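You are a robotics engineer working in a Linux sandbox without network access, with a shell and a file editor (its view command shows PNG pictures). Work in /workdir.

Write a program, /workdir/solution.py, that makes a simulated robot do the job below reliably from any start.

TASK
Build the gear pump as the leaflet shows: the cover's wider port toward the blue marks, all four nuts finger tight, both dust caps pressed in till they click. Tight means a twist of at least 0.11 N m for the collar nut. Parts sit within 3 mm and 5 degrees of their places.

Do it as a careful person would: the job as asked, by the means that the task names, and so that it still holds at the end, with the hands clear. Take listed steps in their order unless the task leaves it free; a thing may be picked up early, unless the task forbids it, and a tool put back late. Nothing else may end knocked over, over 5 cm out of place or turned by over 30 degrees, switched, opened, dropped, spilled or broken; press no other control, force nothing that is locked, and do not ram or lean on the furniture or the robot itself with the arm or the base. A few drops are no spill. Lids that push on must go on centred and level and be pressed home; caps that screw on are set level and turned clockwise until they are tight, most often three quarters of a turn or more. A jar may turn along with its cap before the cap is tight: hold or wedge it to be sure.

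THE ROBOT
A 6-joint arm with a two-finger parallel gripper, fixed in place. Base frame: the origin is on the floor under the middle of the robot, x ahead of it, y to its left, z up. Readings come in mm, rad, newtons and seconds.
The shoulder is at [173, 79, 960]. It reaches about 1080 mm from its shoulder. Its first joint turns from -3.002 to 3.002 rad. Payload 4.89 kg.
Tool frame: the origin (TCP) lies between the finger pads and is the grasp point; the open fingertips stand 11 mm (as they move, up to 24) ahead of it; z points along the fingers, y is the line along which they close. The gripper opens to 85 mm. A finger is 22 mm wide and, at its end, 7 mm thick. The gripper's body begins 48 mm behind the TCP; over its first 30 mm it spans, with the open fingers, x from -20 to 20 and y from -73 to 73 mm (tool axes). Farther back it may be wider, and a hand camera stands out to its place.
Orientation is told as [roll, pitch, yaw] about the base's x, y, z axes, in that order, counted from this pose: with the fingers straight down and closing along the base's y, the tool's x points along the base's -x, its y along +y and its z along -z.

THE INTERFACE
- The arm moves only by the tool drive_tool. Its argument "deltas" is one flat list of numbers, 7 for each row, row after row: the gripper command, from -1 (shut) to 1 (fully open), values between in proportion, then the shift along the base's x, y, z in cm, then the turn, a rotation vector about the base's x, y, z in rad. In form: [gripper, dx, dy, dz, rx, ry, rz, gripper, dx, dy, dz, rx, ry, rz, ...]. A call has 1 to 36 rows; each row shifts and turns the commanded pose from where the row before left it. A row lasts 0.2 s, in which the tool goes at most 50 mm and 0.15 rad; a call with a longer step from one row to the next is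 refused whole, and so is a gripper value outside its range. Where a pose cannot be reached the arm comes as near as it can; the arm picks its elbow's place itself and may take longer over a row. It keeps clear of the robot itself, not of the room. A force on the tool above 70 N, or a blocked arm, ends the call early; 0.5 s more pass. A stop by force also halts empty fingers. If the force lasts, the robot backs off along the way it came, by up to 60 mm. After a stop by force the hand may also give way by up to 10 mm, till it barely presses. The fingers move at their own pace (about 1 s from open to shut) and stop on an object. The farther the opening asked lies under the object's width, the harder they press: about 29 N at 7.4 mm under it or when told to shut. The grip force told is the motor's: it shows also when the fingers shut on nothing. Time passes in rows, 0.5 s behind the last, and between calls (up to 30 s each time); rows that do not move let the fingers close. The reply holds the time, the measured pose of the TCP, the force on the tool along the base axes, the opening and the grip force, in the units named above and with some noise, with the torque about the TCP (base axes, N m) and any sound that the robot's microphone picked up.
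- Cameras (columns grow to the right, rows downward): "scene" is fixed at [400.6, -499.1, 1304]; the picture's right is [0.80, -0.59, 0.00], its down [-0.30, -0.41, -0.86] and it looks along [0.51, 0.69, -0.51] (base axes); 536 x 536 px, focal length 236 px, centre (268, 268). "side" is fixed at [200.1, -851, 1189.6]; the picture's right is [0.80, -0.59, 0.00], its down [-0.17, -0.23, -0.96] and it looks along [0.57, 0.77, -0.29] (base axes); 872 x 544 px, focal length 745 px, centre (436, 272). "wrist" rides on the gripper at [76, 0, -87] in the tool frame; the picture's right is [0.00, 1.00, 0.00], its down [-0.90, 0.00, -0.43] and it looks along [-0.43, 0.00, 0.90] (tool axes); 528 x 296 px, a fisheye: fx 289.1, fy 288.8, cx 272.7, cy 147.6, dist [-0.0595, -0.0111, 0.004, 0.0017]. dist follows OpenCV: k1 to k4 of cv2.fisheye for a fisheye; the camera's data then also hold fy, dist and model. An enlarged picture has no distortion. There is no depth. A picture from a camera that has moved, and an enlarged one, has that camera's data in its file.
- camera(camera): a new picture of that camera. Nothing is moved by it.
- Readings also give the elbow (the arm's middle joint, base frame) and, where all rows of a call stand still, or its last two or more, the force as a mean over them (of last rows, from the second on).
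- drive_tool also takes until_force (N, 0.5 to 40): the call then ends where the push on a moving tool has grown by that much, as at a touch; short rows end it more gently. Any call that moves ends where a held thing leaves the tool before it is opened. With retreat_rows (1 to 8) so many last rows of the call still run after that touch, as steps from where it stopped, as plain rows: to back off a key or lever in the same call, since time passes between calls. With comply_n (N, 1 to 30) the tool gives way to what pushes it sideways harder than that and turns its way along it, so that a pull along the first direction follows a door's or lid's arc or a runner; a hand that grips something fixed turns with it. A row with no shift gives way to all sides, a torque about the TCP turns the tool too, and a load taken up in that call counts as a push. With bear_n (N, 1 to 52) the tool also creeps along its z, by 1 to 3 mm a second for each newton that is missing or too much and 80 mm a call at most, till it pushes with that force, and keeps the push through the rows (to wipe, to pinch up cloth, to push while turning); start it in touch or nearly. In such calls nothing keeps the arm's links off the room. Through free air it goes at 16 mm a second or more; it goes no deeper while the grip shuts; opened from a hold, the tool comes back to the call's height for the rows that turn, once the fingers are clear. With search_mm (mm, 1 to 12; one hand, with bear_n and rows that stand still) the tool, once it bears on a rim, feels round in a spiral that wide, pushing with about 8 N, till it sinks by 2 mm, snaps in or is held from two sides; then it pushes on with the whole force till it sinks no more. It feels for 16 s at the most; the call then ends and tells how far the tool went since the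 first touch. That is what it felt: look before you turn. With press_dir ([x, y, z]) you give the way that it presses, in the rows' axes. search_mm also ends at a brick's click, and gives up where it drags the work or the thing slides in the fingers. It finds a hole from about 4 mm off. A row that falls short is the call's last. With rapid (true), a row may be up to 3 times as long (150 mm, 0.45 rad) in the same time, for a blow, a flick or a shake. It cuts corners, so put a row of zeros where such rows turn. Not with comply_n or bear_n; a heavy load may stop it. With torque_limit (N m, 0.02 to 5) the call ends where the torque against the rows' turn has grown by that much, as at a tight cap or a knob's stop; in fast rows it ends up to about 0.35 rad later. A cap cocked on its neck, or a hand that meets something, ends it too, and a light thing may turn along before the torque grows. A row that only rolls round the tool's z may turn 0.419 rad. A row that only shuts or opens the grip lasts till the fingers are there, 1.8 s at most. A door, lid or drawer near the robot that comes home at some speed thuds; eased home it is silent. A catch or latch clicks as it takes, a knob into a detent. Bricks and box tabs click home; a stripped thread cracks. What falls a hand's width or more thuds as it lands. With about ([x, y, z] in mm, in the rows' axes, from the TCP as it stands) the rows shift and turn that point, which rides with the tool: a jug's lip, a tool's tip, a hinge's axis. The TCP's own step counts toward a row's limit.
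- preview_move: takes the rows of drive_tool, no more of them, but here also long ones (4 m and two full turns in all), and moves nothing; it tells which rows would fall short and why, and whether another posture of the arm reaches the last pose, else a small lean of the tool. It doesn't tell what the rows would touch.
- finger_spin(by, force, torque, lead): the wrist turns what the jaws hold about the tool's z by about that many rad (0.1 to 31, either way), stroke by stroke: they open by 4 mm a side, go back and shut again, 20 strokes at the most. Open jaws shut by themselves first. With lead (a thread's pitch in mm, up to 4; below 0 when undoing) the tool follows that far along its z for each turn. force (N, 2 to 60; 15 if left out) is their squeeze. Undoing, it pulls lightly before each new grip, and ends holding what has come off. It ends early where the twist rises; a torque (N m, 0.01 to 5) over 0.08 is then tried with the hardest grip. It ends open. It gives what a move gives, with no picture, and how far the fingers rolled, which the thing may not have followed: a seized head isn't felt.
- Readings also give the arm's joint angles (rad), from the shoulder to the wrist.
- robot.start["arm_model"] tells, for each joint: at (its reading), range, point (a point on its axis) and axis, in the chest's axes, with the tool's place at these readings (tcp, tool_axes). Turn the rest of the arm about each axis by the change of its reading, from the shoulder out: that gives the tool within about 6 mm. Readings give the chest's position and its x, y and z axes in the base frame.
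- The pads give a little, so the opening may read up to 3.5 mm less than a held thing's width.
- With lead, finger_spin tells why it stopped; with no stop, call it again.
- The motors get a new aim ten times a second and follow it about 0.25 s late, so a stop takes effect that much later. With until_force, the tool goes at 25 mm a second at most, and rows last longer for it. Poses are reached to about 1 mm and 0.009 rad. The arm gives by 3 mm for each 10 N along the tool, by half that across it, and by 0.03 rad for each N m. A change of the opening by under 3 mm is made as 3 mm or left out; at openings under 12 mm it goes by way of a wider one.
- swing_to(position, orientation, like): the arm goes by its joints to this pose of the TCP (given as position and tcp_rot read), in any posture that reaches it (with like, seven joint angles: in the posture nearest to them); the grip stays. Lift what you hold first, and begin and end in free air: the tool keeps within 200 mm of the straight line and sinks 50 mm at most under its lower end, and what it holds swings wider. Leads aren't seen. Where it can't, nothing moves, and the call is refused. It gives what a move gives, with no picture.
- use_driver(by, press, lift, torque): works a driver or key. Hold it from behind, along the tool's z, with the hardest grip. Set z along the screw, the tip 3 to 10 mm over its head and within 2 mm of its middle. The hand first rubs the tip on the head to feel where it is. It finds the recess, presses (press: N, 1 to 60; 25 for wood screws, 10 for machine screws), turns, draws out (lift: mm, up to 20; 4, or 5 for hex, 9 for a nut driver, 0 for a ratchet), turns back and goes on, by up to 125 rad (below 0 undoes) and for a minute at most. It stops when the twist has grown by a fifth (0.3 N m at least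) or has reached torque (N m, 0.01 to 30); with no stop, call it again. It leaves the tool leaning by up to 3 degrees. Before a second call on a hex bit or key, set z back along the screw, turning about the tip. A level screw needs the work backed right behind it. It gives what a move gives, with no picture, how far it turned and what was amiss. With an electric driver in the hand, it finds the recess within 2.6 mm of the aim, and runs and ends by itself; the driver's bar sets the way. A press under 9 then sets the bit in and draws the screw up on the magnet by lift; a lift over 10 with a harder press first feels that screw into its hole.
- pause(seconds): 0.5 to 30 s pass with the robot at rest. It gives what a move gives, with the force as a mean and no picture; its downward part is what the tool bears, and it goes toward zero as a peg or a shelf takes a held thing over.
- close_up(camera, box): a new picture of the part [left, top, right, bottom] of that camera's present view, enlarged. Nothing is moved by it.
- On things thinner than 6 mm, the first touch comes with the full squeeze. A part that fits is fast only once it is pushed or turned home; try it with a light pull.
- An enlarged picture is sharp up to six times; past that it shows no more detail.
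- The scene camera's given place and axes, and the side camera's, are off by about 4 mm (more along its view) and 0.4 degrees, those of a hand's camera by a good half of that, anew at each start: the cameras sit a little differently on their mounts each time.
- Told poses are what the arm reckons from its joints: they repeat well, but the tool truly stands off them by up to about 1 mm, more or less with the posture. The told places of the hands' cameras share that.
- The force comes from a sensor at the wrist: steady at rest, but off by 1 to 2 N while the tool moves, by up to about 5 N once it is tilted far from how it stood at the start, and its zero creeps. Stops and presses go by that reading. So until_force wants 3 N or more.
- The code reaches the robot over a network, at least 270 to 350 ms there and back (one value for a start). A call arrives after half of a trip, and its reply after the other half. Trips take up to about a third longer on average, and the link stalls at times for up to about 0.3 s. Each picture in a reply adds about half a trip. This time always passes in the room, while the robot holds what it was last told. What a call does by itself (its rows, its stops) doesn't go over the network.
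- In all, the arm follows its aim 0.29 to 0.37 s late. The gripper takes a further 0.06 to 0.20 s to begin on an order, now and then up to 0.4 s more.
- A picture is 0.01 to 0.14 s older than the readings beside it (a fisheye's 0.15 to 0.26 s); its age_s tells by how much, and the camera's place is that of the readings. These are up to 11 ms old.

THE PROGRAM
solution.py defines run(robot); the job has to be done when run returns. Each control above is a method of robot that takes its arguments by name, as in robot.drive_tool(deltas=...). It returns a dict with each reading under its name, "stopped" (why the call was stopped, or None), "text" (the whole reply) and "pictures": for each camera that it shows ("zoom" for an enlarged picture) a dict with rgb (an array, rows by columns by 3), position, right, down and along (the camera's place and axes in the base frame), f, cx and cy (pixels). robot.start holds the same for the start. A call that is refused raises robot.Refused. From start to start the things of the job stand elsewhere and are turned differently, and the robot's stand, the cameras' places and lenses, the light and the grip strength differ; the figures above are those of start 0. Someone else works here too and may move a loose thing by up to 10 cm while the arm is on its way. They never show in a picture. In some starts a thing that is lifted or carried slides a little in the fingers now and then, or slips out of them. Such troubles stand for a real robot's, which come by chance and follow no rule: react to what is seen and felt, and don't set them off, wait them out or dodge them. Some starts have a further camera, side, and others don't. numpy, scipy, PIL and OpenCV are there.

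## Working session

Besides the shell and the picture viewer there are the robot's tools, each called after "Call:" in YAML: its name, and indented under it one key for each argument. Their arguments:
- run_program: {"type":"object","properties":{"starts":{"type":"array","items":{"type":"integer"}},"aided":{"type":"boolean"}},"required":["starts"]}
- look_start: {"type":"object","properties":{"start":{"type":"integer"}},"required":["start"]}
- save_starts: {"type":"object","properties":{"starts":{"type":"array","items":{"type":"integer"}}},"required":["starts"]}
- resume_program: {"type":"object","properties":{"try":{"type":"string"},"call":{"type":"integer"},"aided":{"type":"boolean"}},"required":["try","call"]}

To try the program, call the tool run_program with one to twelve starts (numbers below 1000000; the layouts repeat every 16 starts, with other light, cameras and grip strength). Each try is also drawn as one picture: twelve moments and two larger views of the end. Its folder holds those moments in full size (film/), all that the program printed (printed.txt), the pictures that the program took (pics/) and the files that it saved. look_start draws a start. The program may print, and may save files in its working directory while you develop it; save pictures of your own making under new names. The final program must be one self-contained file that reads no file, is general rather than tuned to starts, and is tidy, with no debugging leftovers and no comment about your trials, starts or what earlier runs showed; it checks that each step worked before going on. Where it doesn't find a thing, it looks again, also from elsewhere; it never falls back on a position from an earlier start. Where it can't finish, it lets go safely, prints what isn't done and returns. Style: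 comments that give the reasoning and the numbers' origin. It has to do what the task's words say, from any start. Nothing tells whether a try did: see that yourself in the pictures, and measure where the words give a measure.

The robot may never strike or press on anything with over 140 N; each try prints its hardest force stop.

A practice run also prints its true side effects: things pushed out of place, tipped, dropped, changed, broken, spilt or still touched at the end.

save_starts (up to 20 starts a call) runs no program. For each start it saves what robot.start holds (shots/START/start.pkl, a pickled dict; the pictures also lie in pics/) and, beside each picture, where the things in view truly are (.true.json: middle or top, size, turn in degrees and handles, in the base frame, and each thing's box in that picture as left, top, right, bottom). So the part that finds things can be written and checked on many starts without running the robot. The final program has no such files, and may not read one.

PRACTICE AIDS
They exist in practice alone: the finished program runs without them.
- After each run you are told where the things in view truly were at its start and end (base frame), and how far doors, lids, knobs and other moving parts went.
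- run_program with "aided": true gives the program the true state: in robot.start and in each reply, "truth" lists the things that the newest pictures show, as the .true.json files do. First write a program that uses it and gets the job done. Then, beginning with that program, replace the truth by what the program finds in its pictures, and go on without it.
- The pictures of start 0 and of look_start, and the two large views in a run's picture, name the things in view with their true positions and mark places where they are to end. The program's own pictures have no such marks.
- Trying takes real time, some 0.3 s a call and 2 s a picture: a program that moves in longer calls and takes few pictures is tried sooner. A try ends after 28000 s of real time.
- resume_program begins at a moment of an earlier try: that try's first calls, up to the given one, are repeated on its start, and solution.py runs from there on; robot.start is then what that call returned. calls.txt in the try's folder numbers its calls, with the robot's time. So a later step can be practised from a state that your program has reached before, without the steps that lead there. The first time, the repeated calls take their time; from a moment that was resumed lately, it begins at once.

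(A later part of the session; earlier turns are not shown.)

View /tmp/m0.png

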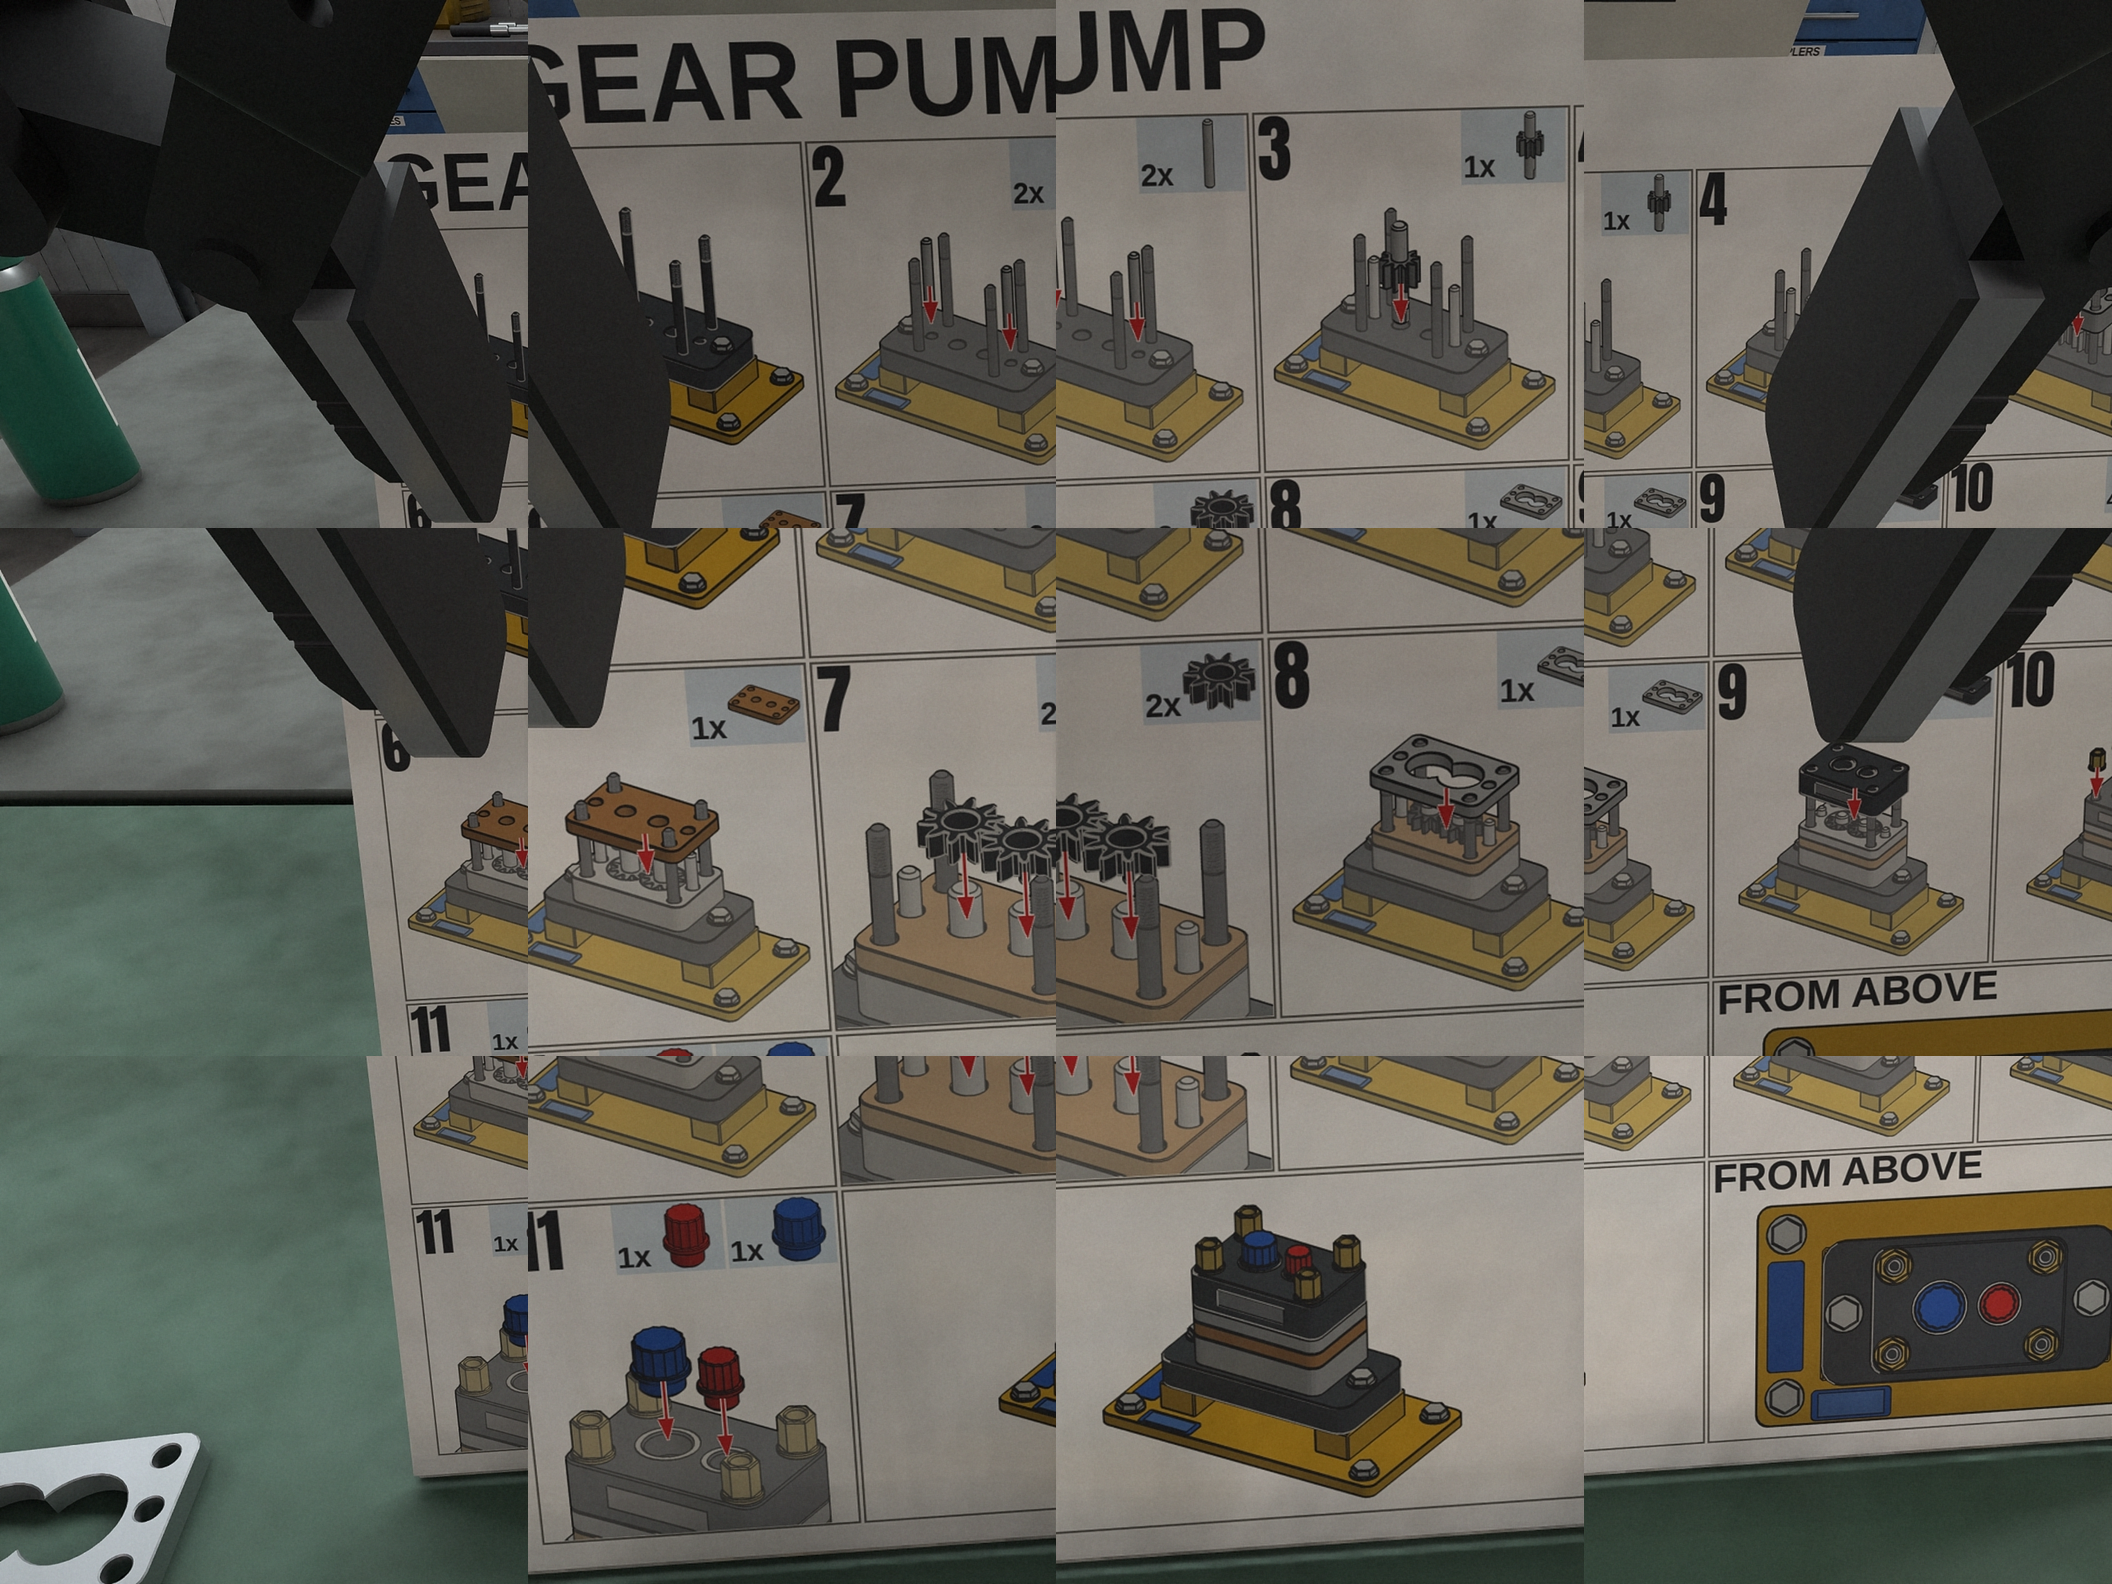

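View /tmp/m1.png

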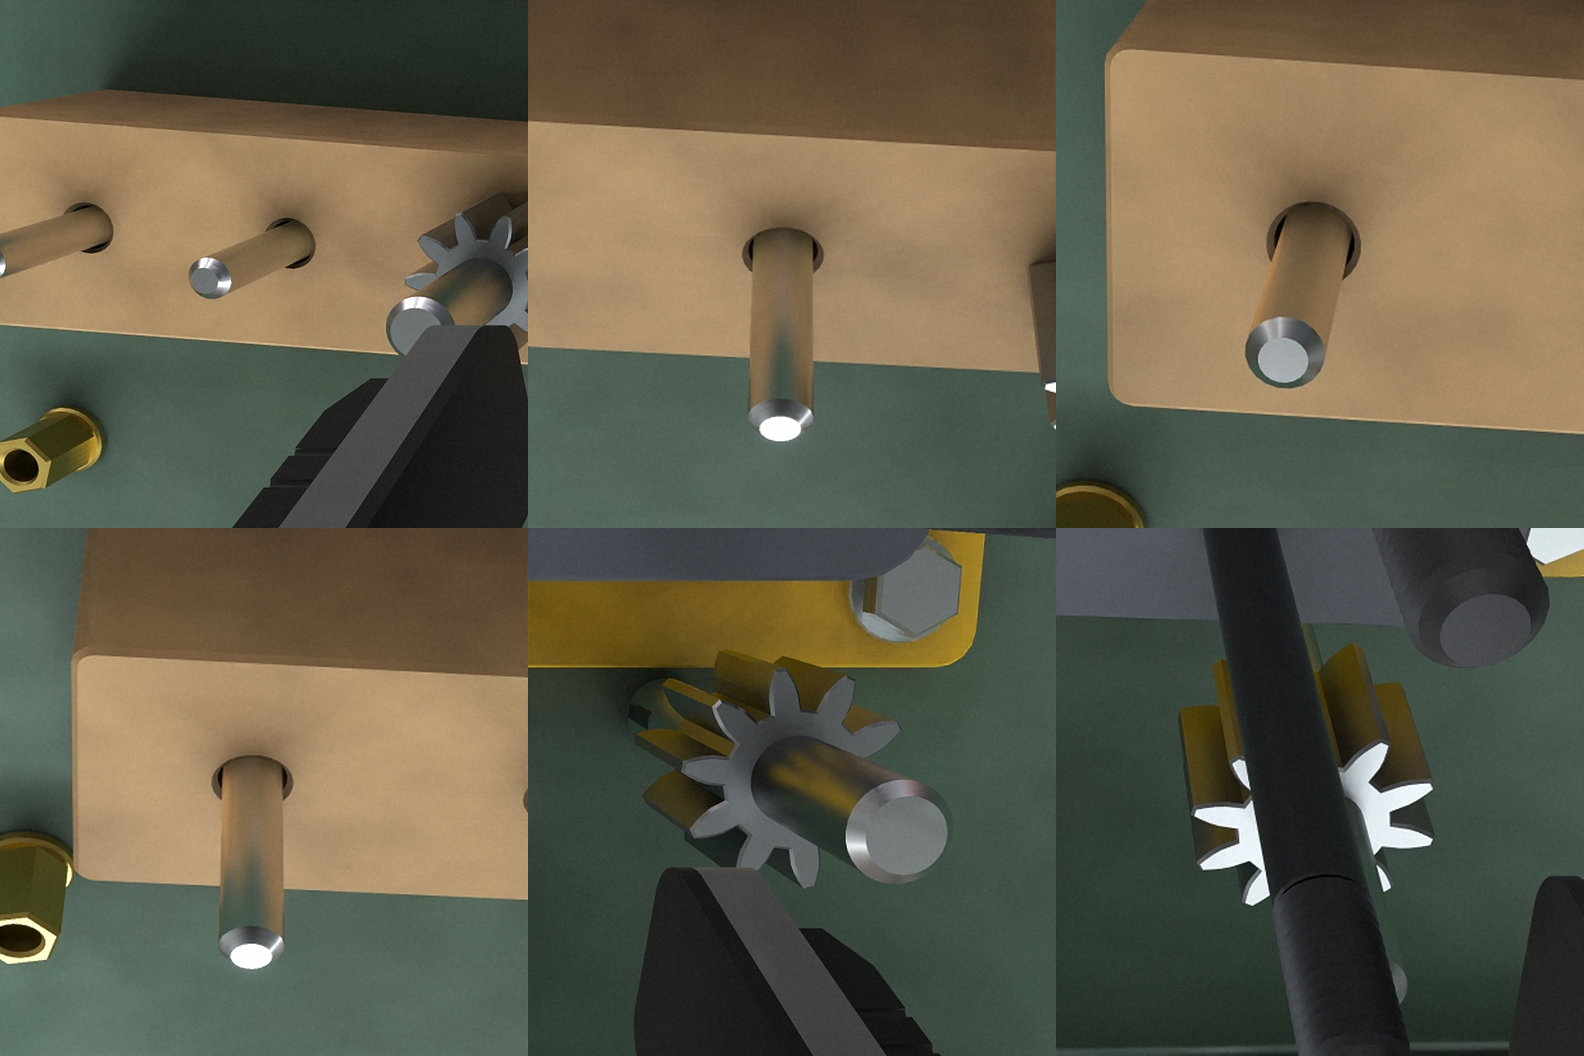

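Call:
run_program:
  starts: [0]

```text
start 0: the program ran to its end; ended at 52 s after 38 calls; force stops 0; side effects: none; picture: runs/004_start0/film.png
truly, at the start (base frame, mm): dowel pin middle [876.0, -372.0, 775.0], turned -94.0 degrees; dowel pin middle [873.0, -414.0, 775.0], turned -94.0 degrees; drive gear middle [889.0, -3.0, 779.0], turned 83.0 degrees; idler gear middle [880.0, -325.0, 795.0], turned -94.0 degrees; thick gear housing middle [694.0, -1.0, 750.0], turned 99.0 degrees; centre plate middle [745.0, 218.0, 745.0], turned 45.0 degrees; narrow gear middle [921.0, -201.0, 745.0], turned -83.0 degrees; narrow gear middle [777.0, -179.0, 745.0], turned 103.0 degrees; thin gear housing middle [967.0, 206.0, 745.0], turned -83.0 degrees; pump cover middle [635.0, 135.0, 752.0], turned 100.0 degrees; collar nut middle [668.0, -295.0, 748.0], turned 62.0 degrees; collar nut middle [831.0, 99.0, 748.0], turned -87.0 degrees; collar nut middle [936.0, -455.0, 748.0], turned 71.0 degrees; collar nut middle [851.0, -186.0, 748.0], turned 175.0 degrees; inlet dust cap middle [759.0, -82.0, 751.0], turned -82.0 degrees; outlet dust cap middle [936.0, -112.0, 749.0], turned 129.0 degrees
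truly, at the end (base frame, mm): dowel pin middle [876.0, -372.0, 775.0], turned -94.0 degrees; dowel pin middle [873.0, -414.0, 775.0], turned -94.0 degrees; drive gear middle [889.0, -3.0, 779.0], turned 83.0 degrees; idler gear middle [880.0, -325.0, 795.0], turned -94.0 degrees; thick gear housing middle [694.0, -1.0, 750.0], turned 99.0 degrees; centre plate middle [745.0, 218.0, 745.0], turned 45.0 degrees; narrow gear middle [921.0, -201.0, 745.0], turned -83.0 degrees; narrow gear middle [777.0, -179.0, 745.0], turned 103.0 degrees; thin gear housing middle [967.0, 206.0, 745.0], turned -83.0 degrees; pump cover middle [635.0, 135.0, 752.0], turned 100.0 degrees; collar nut middle [668.0, -295.0, 748.0], turned 62.0 degrees; collar nut middle [831.0, 99.0, 748.0], turned -87.0 degrees; collar nut middle [936.0, -455.0, 748.0], turned 71.0 degrees; collar nut middle [851.0, -186.0, 748.0], turned 175.0 degrees; inlet dust cap middle [759.0, -82.0, 751.0], turned -82.0 degrees; outlet dust cap middle [936.0, -112.0, 749.0], turned 129.0 degrees
[-0.2, 0.4, -0.2] 19.7 85.1 None
[0.  0.3 0. ] err [ 0.2  0.  -0.4] [0.0, 0.0, 0.0] [-0.3, 0.7, -0.1] 20.9 85.1 None
[0.  0.3 0. ] err [ 0.7  0.7 -0.4] [0.0, 0.0, 0.0] [-0.2, 0.5, -0.5] 22.0 85.1 None
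[0.  0.3 0. ] err [ 0.7  0.3 -0.3] [0.0, 0.0, 0.0] [-0.4, 0.4, -0.1] 23.3 85.1 None
[ 0  0 -3] err [ 0.9  0.1 -0.5] [0.0, 0.0, 0.0] [-0.5, 0.1, 0.6] 24.6 85.1 None
[ 0  0 -3] err [0.9 0.3 0.1] [0.0, 0.0, 0.0] [0.0, 0.1, 0.5] 25.7 85.1 None
[0 0 0] err [ 0.8  0.3 -0.1] [0.0, 0.0, 0.0] [-0.1, 0.1, 0.6] 26.9 85.1 None
[0 0 0] err [ 0.8  0.3 -0.1] [0.0, 0.0, 0.0] [0.0, 0.0, 0.3] 28.7 85.1 None
[ 0 40  0] err [0.5 0.7 0.1] [-0.002, 0.0, 0.0] [-0.2, 0.2, -0.1] 30.0 85.1 None
   pause err [0.1 0.7 0.1] [0.0, 0.0, 0.002] [0.3, 0.1, 0.2] 31.3
[  0 -40   0] err [0.1 0.5 0.1] [0.0, 0.0, 0.0] [0.1, 0.7, 0.6] 32.9 85.1 None
   pause err [0.2 0.5 0.1] [0.0, 0.0, 0.0] [0.1, 0.5, 0.4] 34.3
[ 0  0 20] err [ 0.8  0.1 -0.4] [0.0, 0.0, 0.0] [-0.4, 0.5, 0.0] 36.2 85.1 None
   pause err [ 0.9  0.1 -0.6] [0.0, 0.0, 0.0] [-0.3, 0.4, 0.0] 37.6
[  0   0 -20] err [0.5 0.3 0.2] [0.0, 0.0, 0.0] [0.3, 0.1, 0.6] 39.6 85.1 None
   pause err [0.4 0.4 0.2] [0.0, 0.0, 0.0] [0.3, 0.0, 0.5] 40.9
[0 0 0] err [ 0.5  0.5 -0.3] [0.002, 0.0, 1.576] [-0.1, 0.2, 0.3] 42.7 85.1 None
   pause err [0.5 0.5 0. ] [0.0, 0.0, 1.572] [0.0, 0.4, 0.5] 44.1
[0 0 0] err [0.5 0.5 0. ] [-0.002, -0.002, -0.004] [0.1, 0.0, 0.2] 46.4 0.0 None
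   pause err [0.5 0.5 0. ] [0.0, -0.002, 0.0] [0.1, 0.1, 0.2] 47.8
{'stopped': None, 'text': 'would fall short: row 1 (row 1: joint 3 at its end (1 is at the shoulder); short by 108.0 mm and 0.262 rad; no clear posture reaches the last pose from here)', 'would fall short': 'row 1 (row 1: joint 3 at its end (1 is at the shoulder); short by 108.0 mm and 0.262 rad; no clear posture reaches the last pose from here)', 'pictures': {}}
{'stopped': None, 'text': 'every row is in reach', 'every row is in reach': '', 'pictures': {}}
time_s: 51.7
position: [944.2, -28.0, 979.3]
tcp_rot: [-0.002, -0.003, 0.0]
ft_force: [-0.3, 0.5, 0.3]
wrist_torque: [-0.09, -0.03, 0.0]
gripper_width: 84.8
gripper_force: 0.1
joint angles: [-0.183, 1.218, 0.0, 0.058, 1.279, 1.571, -0.183]
elbow: [453.2, -65.9, 1107.1]
out of reach, approached as far as the arm can: row 4 (row 4: joint 3 at its end (1 is at the shoulder); short by 17.0 mm and 0.0 rad)
joints allow a turn about the tool's z of: [3.142, -2.793]
chest position: [0.2, -0.1, 960.0]
chest axes: [[1.0, 0.0, 0.0], [0.0, 1.0, 0.0], [0.0, 0.0, 1.0]] None
```

```bash
cd /workdir; head -22 runs/004_start0/printed.txt; ls runs/004_start0/pics; python3 -c "
import cv2,numpy as np,glob
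f=sorted(glob.glob('runs/004_start0/pics/*zoom.png'))
ims=[cv2.imread(x) for x in f]
ims=[(255*(i/255.)**0.6).astype(np.uint8) for i in ims]
cv2.imwrite('/tmp/m0.png',np.hstack(ims))
"
```

```text
[ 418.5  197.7 -122.2] err [-0.2 -0.3  0.5] [0.0, 0.0, 0.0] [0.3, -0.2, -0.1] 4.1 85.1 None
   pause err [-0.3 -0.3  0.6] [0.0, 0.0, 0.0] [0.1, -0.2, -0.1] 5.5
   pause err [-0.3 -0.3  0.5] [0.0, 0.0, 0.0] [0.1, -0.2, -0.3] 6.8
   pause err [-0.3 -0.3  0.5] [0.0, 0.0, 0.0] [-0.1, -0.2, 0.0] 8.2
[0.3 0.  0. ] err [-0.1  0.6 -0.5] [0.0, 0.0, 0.0] [-0.1, 0.1, 0.3] 10.2 85.1 None
[0.3 0.  0. ] err [ 0.4 -0.1 -0.5] [0.0, 0.0, 0.0] [-0.5, 0.4, 0.3] 11.4 85.1 None
[0.3 0.  0. ] err [ 0.1  0.  -0.5] [0.0, 0.0, 0.0] [-0.2, 0.4, 0.3] 12.6 85.1 None
[0.3 0.  0. ] err [ 0.4  0.9 -0.4] [0.0, 0.0, 0.0] [-0.2, 0.5, 0.1] 13.8 85.1 None
[-0.3  0.   0. ] err [ 0.7  0.9 -0.4] [0.0, 0.0, 0.0] [-0.3, 0.6, 0.3] 14.9 85.1 None
[-0.3  0.   0. ] err [ 1.   0.9 -0.5] [0.0, 0.0, 0.0] [-0.1, 0.6, 0.1] 16.1 85.1 None
[-0.3  0.   0. ] err [ 0.8 -0.2 -0.6] [0.0, 0.0, 0.0] [-0.1, 0.3, 0.1] 17.3 85.1 None
[-0.3  0.   0. ] err [ 0.2  0.6 -0.4] [0.0, 0.0, 0.0] [-0.3, 0.5, -0.1] 18.5 85.1 None
[0.  0.3 0. ] err [ 0.2  0.3 -0.4] [0.0, 0.0, 0.0] [-0.2, 0.4, -0.2] 19.7 85.1 None
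[0.  0.3 0. ] err [ 0.2  0.  -0.4] [0.0, 0.0, 0.0] [-0.3, 0.7, -0.1] 20.9 85.1 None
[0.  0.3 0. ] err [ 0.7  0.7 -0.4] [0.0, 0.0, 0.0] [-0.2, 0.5, -0.5] 22.0 85.1 None
[0.  0.3 0. ] err [ 0.7  0.3 -0.3] [0.0, 0.0, 0.0] [-0.4, 0.4, -0.1] 23.3 85.1 None
[ 0  0 -3] err [ 0.9  0.1 -0.5] [0.0, 0.0, 0.0] [-0.5, 0.1, 0.6] 24.6 85.1 None
[ 0  0 -3] err [0.9 0.3 0.1] [0.0, 0.0, 0.0] [0.0, 0.1, 0.5] 25.7 85.1 None
[0 0 0] err [ 0.8  0.3 -0.1] [0.0, 0.0, 0.0] [-0.1, 0.1, 0.6] 26.9 85.1 None
[0 0 0] err [ 0.8  0.3 -0.1] [0.0, 0.0, 0.0] [0.0, 0.0, 0.3] 28.7 85.1 None
[ 0 40  0] err [0.5 0.7 0.1] [-0.002, 0.0, 0.0] [-0.2, 0.2, -0.1] 30.0 85.1 None
   pause err [0.1 0.7 0.1] [0.0, 0.0, 0.002] [0.3, 0.1, 0.2] 31.3
000_scene.json
000_scene.png
000_side.json
000_side.png
000_wrist.json
000_wrist.png
038_zoom.json
038_zoom.png
042_zoom.json
042_zoom.png
043_wrist.json
043_wrist.png
```

View /tmp/m0.png

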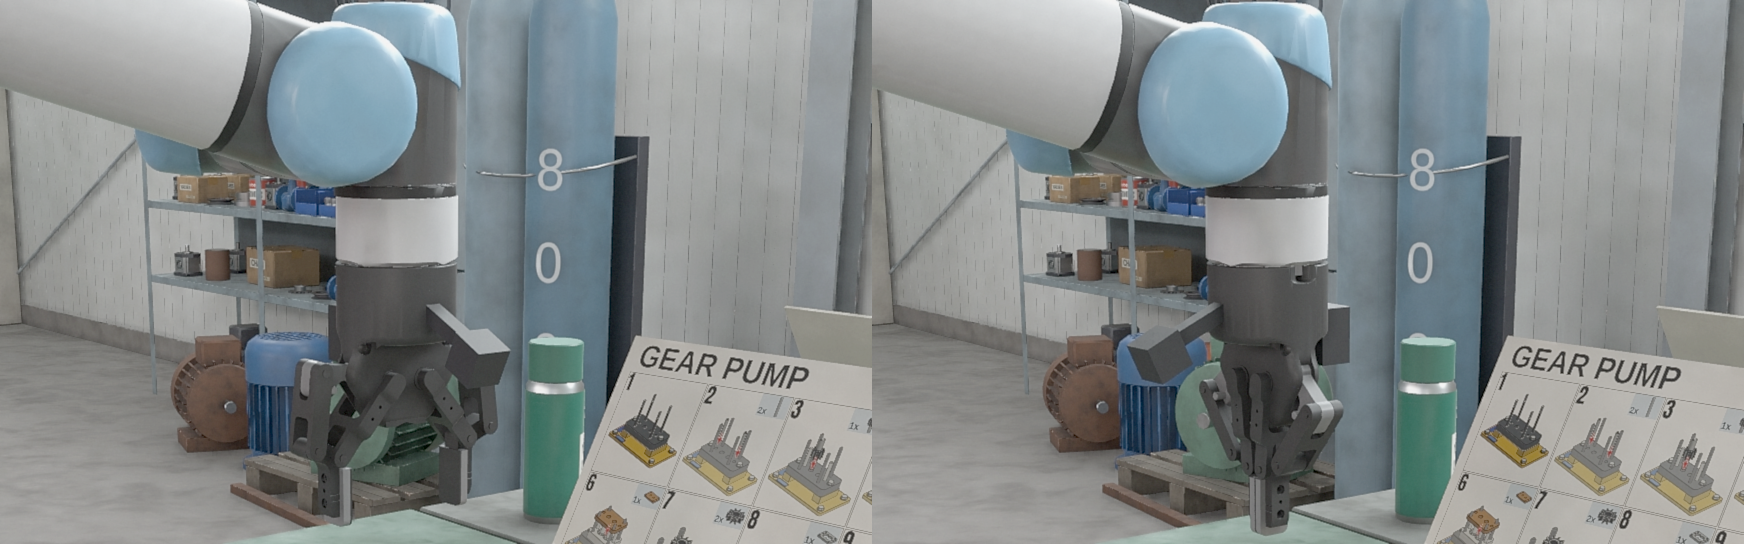

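Call:
save_starts:
  starts: [16,17,18,21,30,37,46,1002]

```text
shots/16: start.pkl, pics/000_scene.true.json, pics/000_wrist.true.json, pics/000_side.true.json
shots/17: start.pkl, pics/000_scene.true.json, pics/000_wrist.true.json, pics/000_side.true.json
shots/18: start.pkl, pics/000_scene.true.json, pics/000_wrist.true.json, pics/000_side.true.json
shots/21: start.pkl, pics/000_scene.true.json, pics/000_wrist.true.json, pics/000_side.true.json
shots/30: start.pkl, pics/000_scene.true.json, pics/000_wrist.true.json, pics/000_side.true.json
shots/37: start.pkl, pics/000_scene.true.json, pics/000_wrist.true.json, pics/000_side.true.json
shots/46: start.pkl, pics/000_scene.true.json, pics/000_wrist.true.json, pics/000_side.true.json
shots/1002: start.pkl, pics/000_scene.true.json, pics/000_wrist.true.json, pics/000_side.true.json
```

```bash
cd /workdir; cat > dev/truth.py <<'EOF'
import json,glob,numpy as np
def truth(s):
    T={}
    for f in glob.glob(f'/workdir/shots/{s}/pics/000_*.true.json'):
        for t in json.load(open(f))['things']: T[(t['name'],tuple(t['centre']))]=t
    return [T[k] for k in sorted(T)]
EOF
python3 -c "
import sys; sys.path.insert(0,'dev')
from truth import *
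import pickle
for s in list(range(16))+[16,17,18,21,30,37,46,1002]:
    o=[]
    for t in truth(s):
        c=t['centre']; r=np.hypot(c[0]-60,c[1]); az=np.degrees(np.arctan2(c[1],c[0]-60))
        if r>900 or (t['name']=='drive gear' and t['tilt']>0): o.append('%s r%d rel%d t%d'%(t['name'][:9],r,(t['yaw']-az+90)%180-90,t['tilt']))
    d=pickle.load(open(f'shots/{s}/start.pkl','rb'))
    print(s,len(truth(s)),list(d['pictures']),d['position'],o)
for s in (16,21,37,30,46):
    print(s,[ (a['name'],a['centre'],b['centre'],a['yaw'],b['yaw']) for a,b in zip(truth(s),truth(s%16)) if a['centre']!=b['centre'] or a['yaw']!=b['yaw']])
"
```

```text
0 16 ['scene', 'wrist', 'side'] [381.5, -227.7, 1072.2] ['collar nu r987 rel-81 t0', 'dowel pin r912 rel-67 t0', 'thin gear r930 rel84 t0']
1 16 ['scene', 'wrist', 'side'] [433.8, -273.2, 1117.2] []
2 16 ['scene', 'wrist', 'side'] [401.9, 210.0, 1079.3] ['collar nu r1058 rel-3 t0', 'dowel pin r911 rel-59 t0', 'drive gea r950 rel-4 t0', 'outlet du r1022 rel-44 t97', 'pump cove r922 rel44 t0', 'thick gea r910 rel-73 t0']
3 16 ['scene', 'wrist', 'side'] [456.2, 219.0, 1112.1] []
4 16 ['scene', 'wrist', 'side'] [525.9, -212.0, 1060.1] ['dowel pin r915 rel-45 t0', 'narrow ge r941 rel49 t0']
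5 16 ['scene', 'wrist', 'side'] [492.8, 162.3, 1129.9] ['drive gea r700 rel-64 t90']
6 16 ['scene', 'wrist', 'side'] [444.8, 375.0, 1086.4] ['pump cove r1016 rel54 t0', 'thick gea r918 rel-24 t0']
7 16 ['scene', 'wrist', 'side'] [339.2, -277.4, 1128.2] ['centre pl r914 rel34 t0', 'collar nu r962 rel-6 t0', 'dowel pin r908 rel-51 t0', 'narrow ge r938 rel-63 t0', 'pump cove r917 rel-37 t0']
8 16 ['scene', 'wrist', 'side'] [528.6, 323.5, 1110.5] []
9 15 ['scene', 'wrist', 'side'] [282.8, -386.2, 1128.4] ['collar nu r954 rel53 t0']
10 16 ['scene', 'wrist', 'side'] [485.3, 147.3, 1120.8] ['collar nu r979 rel48 t0', 'inlet dus r903 rel-31 t0', 'narrow ge r998 rel-22 t0', 'pump cove r995 rel18 t0']
11 16 ['scene', 'wrist', 'side'] [539.9, -150.8, 1108.8] []
12 16 ['scene', 'wrist', 'side'] [560.8, -0.5, 1100.5] ['collar nu r1025 rel-87 t0', 'outlet du r955 rel49 t97']
13 16 ['scene', 'wrist', 'side'] [560.0, 28.5, 1096.1] ['collar nu r931 rel27 t0', 'inlet dus r903 rel-40 t0']
14 16 ['scene', 'wrist', 'side'] [595.4, -179.6, 1116.0] ['drive gea r892 rel79 t90', 'pump cove r998 rel61 t0']
15 16 ['scene', 'wrist', 'side'] [619.3, -93.4, 1036.6] []
16 16 ['scene', 'wrist', 'side'] [529.8, 40.9, 1111.9] ['collar nu r987 rel-81 t0', 'dowel pin r912 rel-67 t0', 'thin gear r929 rel84 t0']
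17 16 ['scene', 'wrist', 'side'] [333.3, -336.3, 1119.6] []
18 15 ['scene', 'wrist', 'side'] [483.6, 83.2, 1128.1] ['collar nu r1058 rel-3 t0', 'dowel pin r911 rel-59 t0', 'drive gea r950 rel-4 t0', 'outlet du r1022 rel-44 t97', 'pump cove r922 rel44 t0', 'thick gea r910 rel-73 t0']
21 16 ['scene', 'wrist', 'side'] [619.1, 2.5, 1052.1] ['drive gea r700 rel-64 t90']
30 16 ['scene', 'wrist', 'side'] [447.3, -254.8, 1037.3] ['drive gea r892 rel79 t90', 'pump cove r999 rel61 t0']
37 16 ['scene', 'wrist', 'side'] [439.9, -23.3, 1031.6] ['drive gea r700 rel-64 t90']
46 16 ['scene', 'wrist', 'side'] [422.6, -395.8, 1036.2] ['drive gea r892 rel79 t90', 'pump cove r999 rel61 t0']
1002 16 ['scene', 'wrist', 'side'] [339.1, -269.5, 1065.4] ['collar nu r978 rel48 t0', 'inlet dus r903 rel-31 t0', 'narrow ge r998 rel-22 t0', 'pump cove r995 rel18 t0']
16 [('collar nut', [832.0, 99.0, 748.0], [831.0, 99.0, 748.0], -87.0, -87.0), ('collar nut', [851.0, -187.0, 748.0], [851.0, -186.0, 748.0], 175.0, 175.0), ('dowel pin', [876.0, -373.0, 775.0], [876.0, -372.0, 775.0], -94.0, -94.0), ('inlet dust cap', [759.0, -83.0, 751.0], [759.0, -82.0, 751.0], -82.0, -82.0), ('outlet dust cap', [936.0, -113.0, 749.0], [936.0, -112.0, 749.0], 129.0, 129.0), ('thin gear housing', [967.0, 205.0, 745.0], [967.0, 206.0, 745.0], -83.0, -83.0)]
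21 []
37 [('thick gear housing', [583.0, -79.0, 750.0], [583.0, -78.0, 750.0], 93.0, 93.0)]
30 [('dowel pin', [768.0, -379.0, 775.0], [767.0, -380.0, 775.0], -98.0, -98.0), ('narrow gear', [752.0, -26.0, 745.0], [752.0, -27.0, 745.0], -167.0, -167.0), ('pump cover', [1017.0, 287.0, 752.0], [1017.0, 286.0, 752.0], 78.0, 78.0), ('thin gear housing', [670.0, 131.0, 745.0], [670.0, 130.0, 745.0], -14.0, -14.0)]
46 [('dowel pin', [768.0, -379.0, 775.0], [767.0, -380.0, 775.0], -98.0, -98.0), ('narrow gear', [752.0, -26.0, 745.0], [752.0, -27.0, 745.0], -167.0, -167.0), ('pump cover', [1017.0, 287.0, 752.0], [1017.0, 286.0, 752.0], 78.0, 78.0), ('thin gear housing', [670.0, 131.0, 745.0], [670.0, 130.0, 745.0], -14.0, -14.0)]
```

```bash
cd /workdir; cat > dev/base1.py <<'EOF'
import numpy as np, pickle, time, cv2
from scipy.spatial.transform import Rotation as Rot
R0=np.diag([-1.,1.,-1.])
def Rof(rpy): return Rot.from_euler('xyz',rpy).as_matrix()@R0
def rpy_of(R): return Rot.from_matrix(R@R0).as_euler('xyz')
def proj(pic,P):
    q=np.array([pic['right'],pic['down'],pic['along']])@(np.array(P,float)-pic['position'])
    if 'dist' in pic:
        r=np.hypot(q[0],q[1]); th=np.arctan2(r,q[2]); k=pic['dist']
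        td=th*(1+k[0]*th**2+k[1]*th**4+k[2]*th**6+k[3]*th**8); s=td/max(r,1e-9)
        return np.array([pic['cx']+pic['f']*q[0]*s,pic['cy']+pic['fy']*q[1]*s])
    return np.array([pic['cx']+pic['f']*q[0]/q[2],pic['cy']+pic['f']*q[1]/q[2]])
class A:
    def __init__(s,robot):
        s.r=robot; s.up(robot.start); s.g=1.0; s.cp=s.p.copy(); s.cR=s.R.copy(); s.out=[]
    def up(s,d):
        s.d=d; s.p=np.array(d['position'],float); s.R=Rof(d['tcp_rot'])
        return d
    def move(s,p=None,R=None,g=None,step=45,rstep=0.14,hold=0,quiet=False,**kw):
        p=s.cp if p is None else np.array(p,float); R=s.cR if R is None else R
        if g is not None: s.g=g
        dp=p-s.cp; rv=Rot.from_matrix(R@s.cR.T).as_rotvec()
        n=int(max(1,np.ceil(np.linalg.norm(dp)/step),np.ceil(np.linalg.norm(rv)/rstep)))
        rows=[[s.g,*(dp/n/10),*(rv/n)]]*n+[[s.g,0,0,0,0,0,0]]*hold
        s.cp=p.copy(); s.cR=R.copy()
        while rows:
            d=s.up(s.r.drive_tool(deltas=[float(x) for r in rows[:36] for x in r],**kw)); rows=rows[36:]
            if d['stopped'] or 'out of reach' in d['text']:
                s.cp=s.p.copy(); s.cR=s.R.copy(); break
        if not quiet or d['stopped']: print('move',np.round(p,1),'->',d['position'],d['tcp_rot'],d['ft_force'],d['gripper_width'],d['stopped'],'REACH' if 'out of reach' in d['text'] else '')
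        return d
    def campic(a):
        w=dict(a.r.start['pictures']['wrist']); Rs=Rof(a.r.start['tcp_rot']); M=a.R@Rs.T
        w['position']=a.p+M@(w['position']-np.array(a.r.start['position']))
        for k in('right','down','along'): w[k]=M@w[k]
        return w
    def zoom(a,P,half,tag=None):
        u=proj(a.campic(),P)
        u=np.clip(u,half,[528-half,296-half])
        d=a.r.close_up(camera='wrist',box=[float(u[0]-half),float(u[1]-half),float(u[0]+half),float(u[1]+half)])
        a.out.append(dict(tag=tag,pic=d['pictures']['zoom'],p=a.p,R=a.R,q=a.d['joint angles'],P=P,w=a.d['gripper_width']))
        return d['pictures']['zoom']
    def full(a,tag=None):
        d=a.r.camera(camera='wrist')
        a.out.append(dict(tag=tag,pic=d['pictures']['wrist'],p=a.p,R=a.R,q=a.d['joint angles'],w=a.d['gripper_width']))
        return d['pictures']['wrist']
    def view(a,P,yaw,ang,z,pitch=0):
        # camera sees P at ang from the vertical, TCP at height z
        R=Rof([0,pitch,yaw]); off=R@np.array([76,0,-87.])
        h=z+off[2]-P[2]; cam=np.array([P[0]-np.cos(yaw)*h*np.tan(ang),P[1]-np.sin(yaw)*h*np.tan(ang),z+off[2]])
        return a.move(cam-off,R,hold=1,quiet=True)
    def save(a): pickle.dump(a.out,open('out.pkl','wb'))
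EOF
cat dev/base1.py > solution.py; cat >> solution.py <<'EOF'
def run(robot):
    a=A(robot)
    T=robot.start['truth']
    a.move([700,-50,1000]); a.full('survey')
    F=np.array([690,-15,785.])
    for yaw in(0,1.57,-1.57,0.8,-0.8):
        for ang in (0.15,0.55):
            a.view(F,yaw,ang,915); a.zoom(F,100,'fix')
    seen=set()
    for t in T:
        if t['name'] in seen: continue
        seen.add(t['name'])
        c=np.array(t['centre'])
        for yaw,ang in ((0,0.1),(0,0.75),(-1.2,0.6)):
            a.view(c,yaw,ang,910)
            a.zoom(c,44 if t['size'][0]<50 else 75,t)
    a.save()
EOF
python3 - <<'EOF'
import sys,pickle; sys.path.insert(0,'dev')
from base1 import *
d=pickle.load(open('shots/1/start.pkl','rb'))
p=d['pictures']['side']
im=p['rgb'][:,:,::-1].copy()
for P in ([690,-15,785],[690,-15,870]):
    u=proj(p,P); cv2.circle(im,tuple(int(x) for x in u),3,(0,0,255),-1)
cv2.imwrite('/tmp/m0.png',im)
EOF
```

```text
(no output)
```

View /tmp/m0.png

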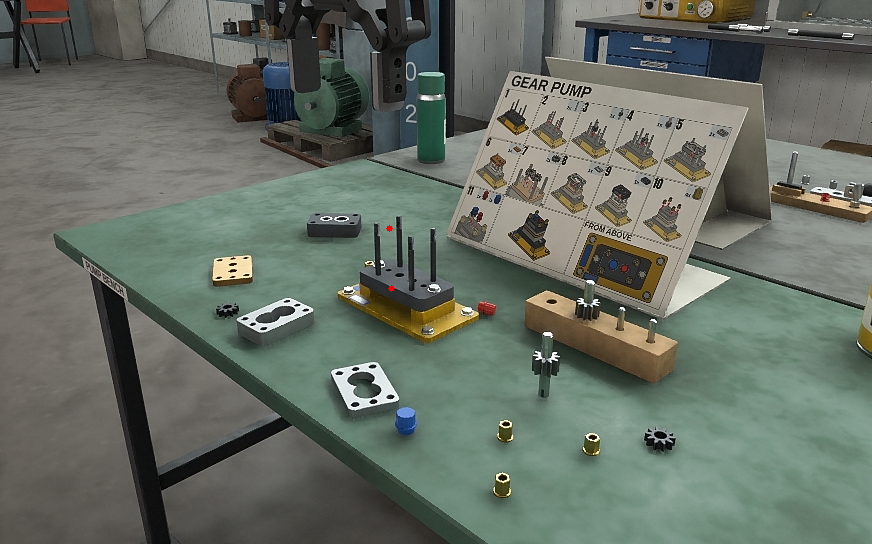

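```bash
cd /workdir; sed -i 's/\[690,-15,785.\]/[715,-12,790.]/' solution.py
```

```text
(no output)
```

Call:
run_program:
  starts: [1]
  aided: true

```text
start 1: the program ran to its end; ended at 142 s after 88 calls; force stops 0; side effects: none; picture: runs/006_start1/film.png
truly, at the start (base frame, mm): dowel pin middle [827.0, -279.0, 775.0], turned -90.0 degrees; dowel pin middle [827.0, -321.0, 775.0], turned -90.0 degrees; drive gear middle [694.0, -270.0, 779.0], turned -158.0 degrees; idler gear middle [827.0, -231.0, 795.0], turned -90.0 degrees; thick gear housing middle [568.0, 76.0, 750.0], turned 4.0 degrees; centre plate middle [618.0, 272.0, 745.0], turned 60.0 degrees; narrow gear middle [544.0, 159.0, 745.0], turned -61.0 degrees; narrow gear middle [710.0, -406.0, 745.0], turned 46.0 degrees; thin gear housing middle [554.0, -124.0, 745.0], turned -113.0 degrees; pump cover middle [839.0, 307.0, 752.0], turned 133.0 degrees; collar nut middle [540.0, -342.0, 748.0], turned -165.0 degrees; collar nut middle [769.0, 127.0, 748.0], turned 159.0 degrees; collar nut middle [650.0, -365.0, 748.0], turned 85.0 degrees; collar nut middle [605.0, -290.0, 748.0], turned 121.0 degrees; inlet dust cap middle [539.0, -211.0, 751.0], turned -172.0 degrees; outlet dust cap middle [796.0, -91.0, 749.0], turned -68.0 degrees
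truly, at the end (base frame, mm): dowel pin middle [827.0, -279.0, 775.0], turned -90.0 degrees; dowel pin middle [827.0, -321.0, 775.0], turned -90.0 degrees; drive gear middle [694.0, -270.0, 779.0], turned -158.0 degrees; idler gear middle [827.0, -231.0, 795.0], turned -90.0 degrees; thick gear housing middle [568.0, 76.0, 750.0], turned 4.0 degrees; centre plate middle [618.0, 272.0, 745.0], turned 60.0 degrees; narrow gear middle [544.0, 159.0, 745.0], turned -61.0 degrees; narrow gear middle [710.0, -406.0, 745.0], turned 46.0 degrees; thin gear housing middle [554.0, -124.0, 745.0], turned -113.0 degrees; pump cover middle [839.0, 307.0, 752.0], turned 133.0 degrees; collar nut middle [540.0, -342.0, 748.0], turned -165.0 degrees; collar nut middle [769.0, 127.0, 748.0], turned 159.0 degrees; collar nut middle [650.0, -365.0, 748.0], turned 85.0 degrees; collar nut middle [605.0, -290.0, 748.0], turned 121.0 degrees; inlet dust cap middle [539.0, -211.0, 751.0], turned -172.0 degrees; outlet dust cap middle [796.0, -91.0, 749.0], turned -68.0 degrees
move [ 700.  -50. 1000.] -> [700.2, -49.5, 1000.4] [0.0, 0.0, 0.0] [-0.6, 0.0, 0.6] 85.1 None
```

```bash
cd /workdir; cat > dev/mont.py <<'EOF'
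import cv2,numpy as np
def mont(ims,cols,size=None,out='/tmp/m0.png',labels=None,gamma=1.0):
    r=[]
    for i,im in enumerate(ims):
        im=np.ascontiguousarray(im)
        if im.ndim==2: im=np.dstack([im]*3)
        if gamma!=1: im=(255*(im/255.)**gamma).astype(np.uint8)
        if size: im=cv2.resize(im,size,interpolation=cv2.INTER_AREA)
        im=im.copy()
        if labels: cv2.putText(im,str(labels[i]),(3,14),0,0.45,(255,255,0),1)
        r.append(im)
    h=max(i.shape[0] for i in r); w=max(i.shape[1] for i in r)
    r=[np.pad(i,((0,h-i.shape[0]),(0,w-i.shape[1]),(0,0))) for i in r]
    while len(r)%cols: r.append(np.zeros_like(r[0]))
    cv2.imwrite(out,np.vstack([np.hstack(r[i:i+cols]) for i in range(0,len(r),cols)])[:,:,::-1])
EOF
python3 - <<'EOF'
import sys,pickle; sys.path.insert(0,'dev')
from base1 import *; from mont import mont
o=pickle.load(open('runs/006_start1/out.pkl','rb'))
for e in o[:14]:
    p=e['pic']; C=np.array([p['right'],p['down'],p['along']]).T
    print(np.round(e['R'].T@(p['position']-e['p']),2),np.round(Rot.from_matrix(e['R'].T@C).as_rotvec(),4),p['f'],p['cx'],p['cy'])
mont([e['pic']['rgb'] for e in o[11:]],7,(290,290))
EOF
```

```text
[ 76.6  -0.2 -86.9] [-0.3499 -0.3501  1.543 ] 289.1 272.7 147.6
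[ 76.8  -0.1 -86.9] [-0.35   -0.3495  1.5428] 641.7 264.9 396.8
[ 76.03   0.2  -86.75] [-0.3485 -0.348   1.5429] 661.3 264.7 178.5
[ 75.97   0.82 -86.65] [-0.3478 -0.3502  1.5417] 641.7 261.2 397.0
[ 75.4    0.86 -86.6 ] [-0.3463 -0.3481  1.5407] 662.1 264.4 180.6
[ 75.75  -0.8  -86.8 ] [-0.3504 -0.3499  1.5423] 641.7 265.5 397.0
[ 75.33  -0.69 -87.05] [-0.3489 -0.3472  1.5432] 661.7 264.9 178.9
[ 76.32   1.14 -86.55] [-0.3489 -0.3507  1.5417] 642.0 264.1 396.9
[ 76.3    0.58 -87.1 ] [-0.3473 -0.3493  1.542 ] 662.1 262.9 179.5
[ 76.2   -0.74 -86.77] [-0.35   -0.3483  1.5416] 641.7 266.4 397.0
[ 76.01  -0.7  -86.7 ] [-0.3486 -0.3497  1.5423] 661.3 269.2 177.4
[ 76.56  -0.27 -86.67] [-0.3487 -0.3497  1.541 ] 1455.2 264.9 808.5
[ 76.57  -0.25 -87.05] [-0.3487 -0.3491  1.5416] 1504.8 262.4 -229.3
[ 75.82  -0.98 -86.75] [-0.3491 -0.3488  1.5411] 1648.8 274.5 -4.2
```

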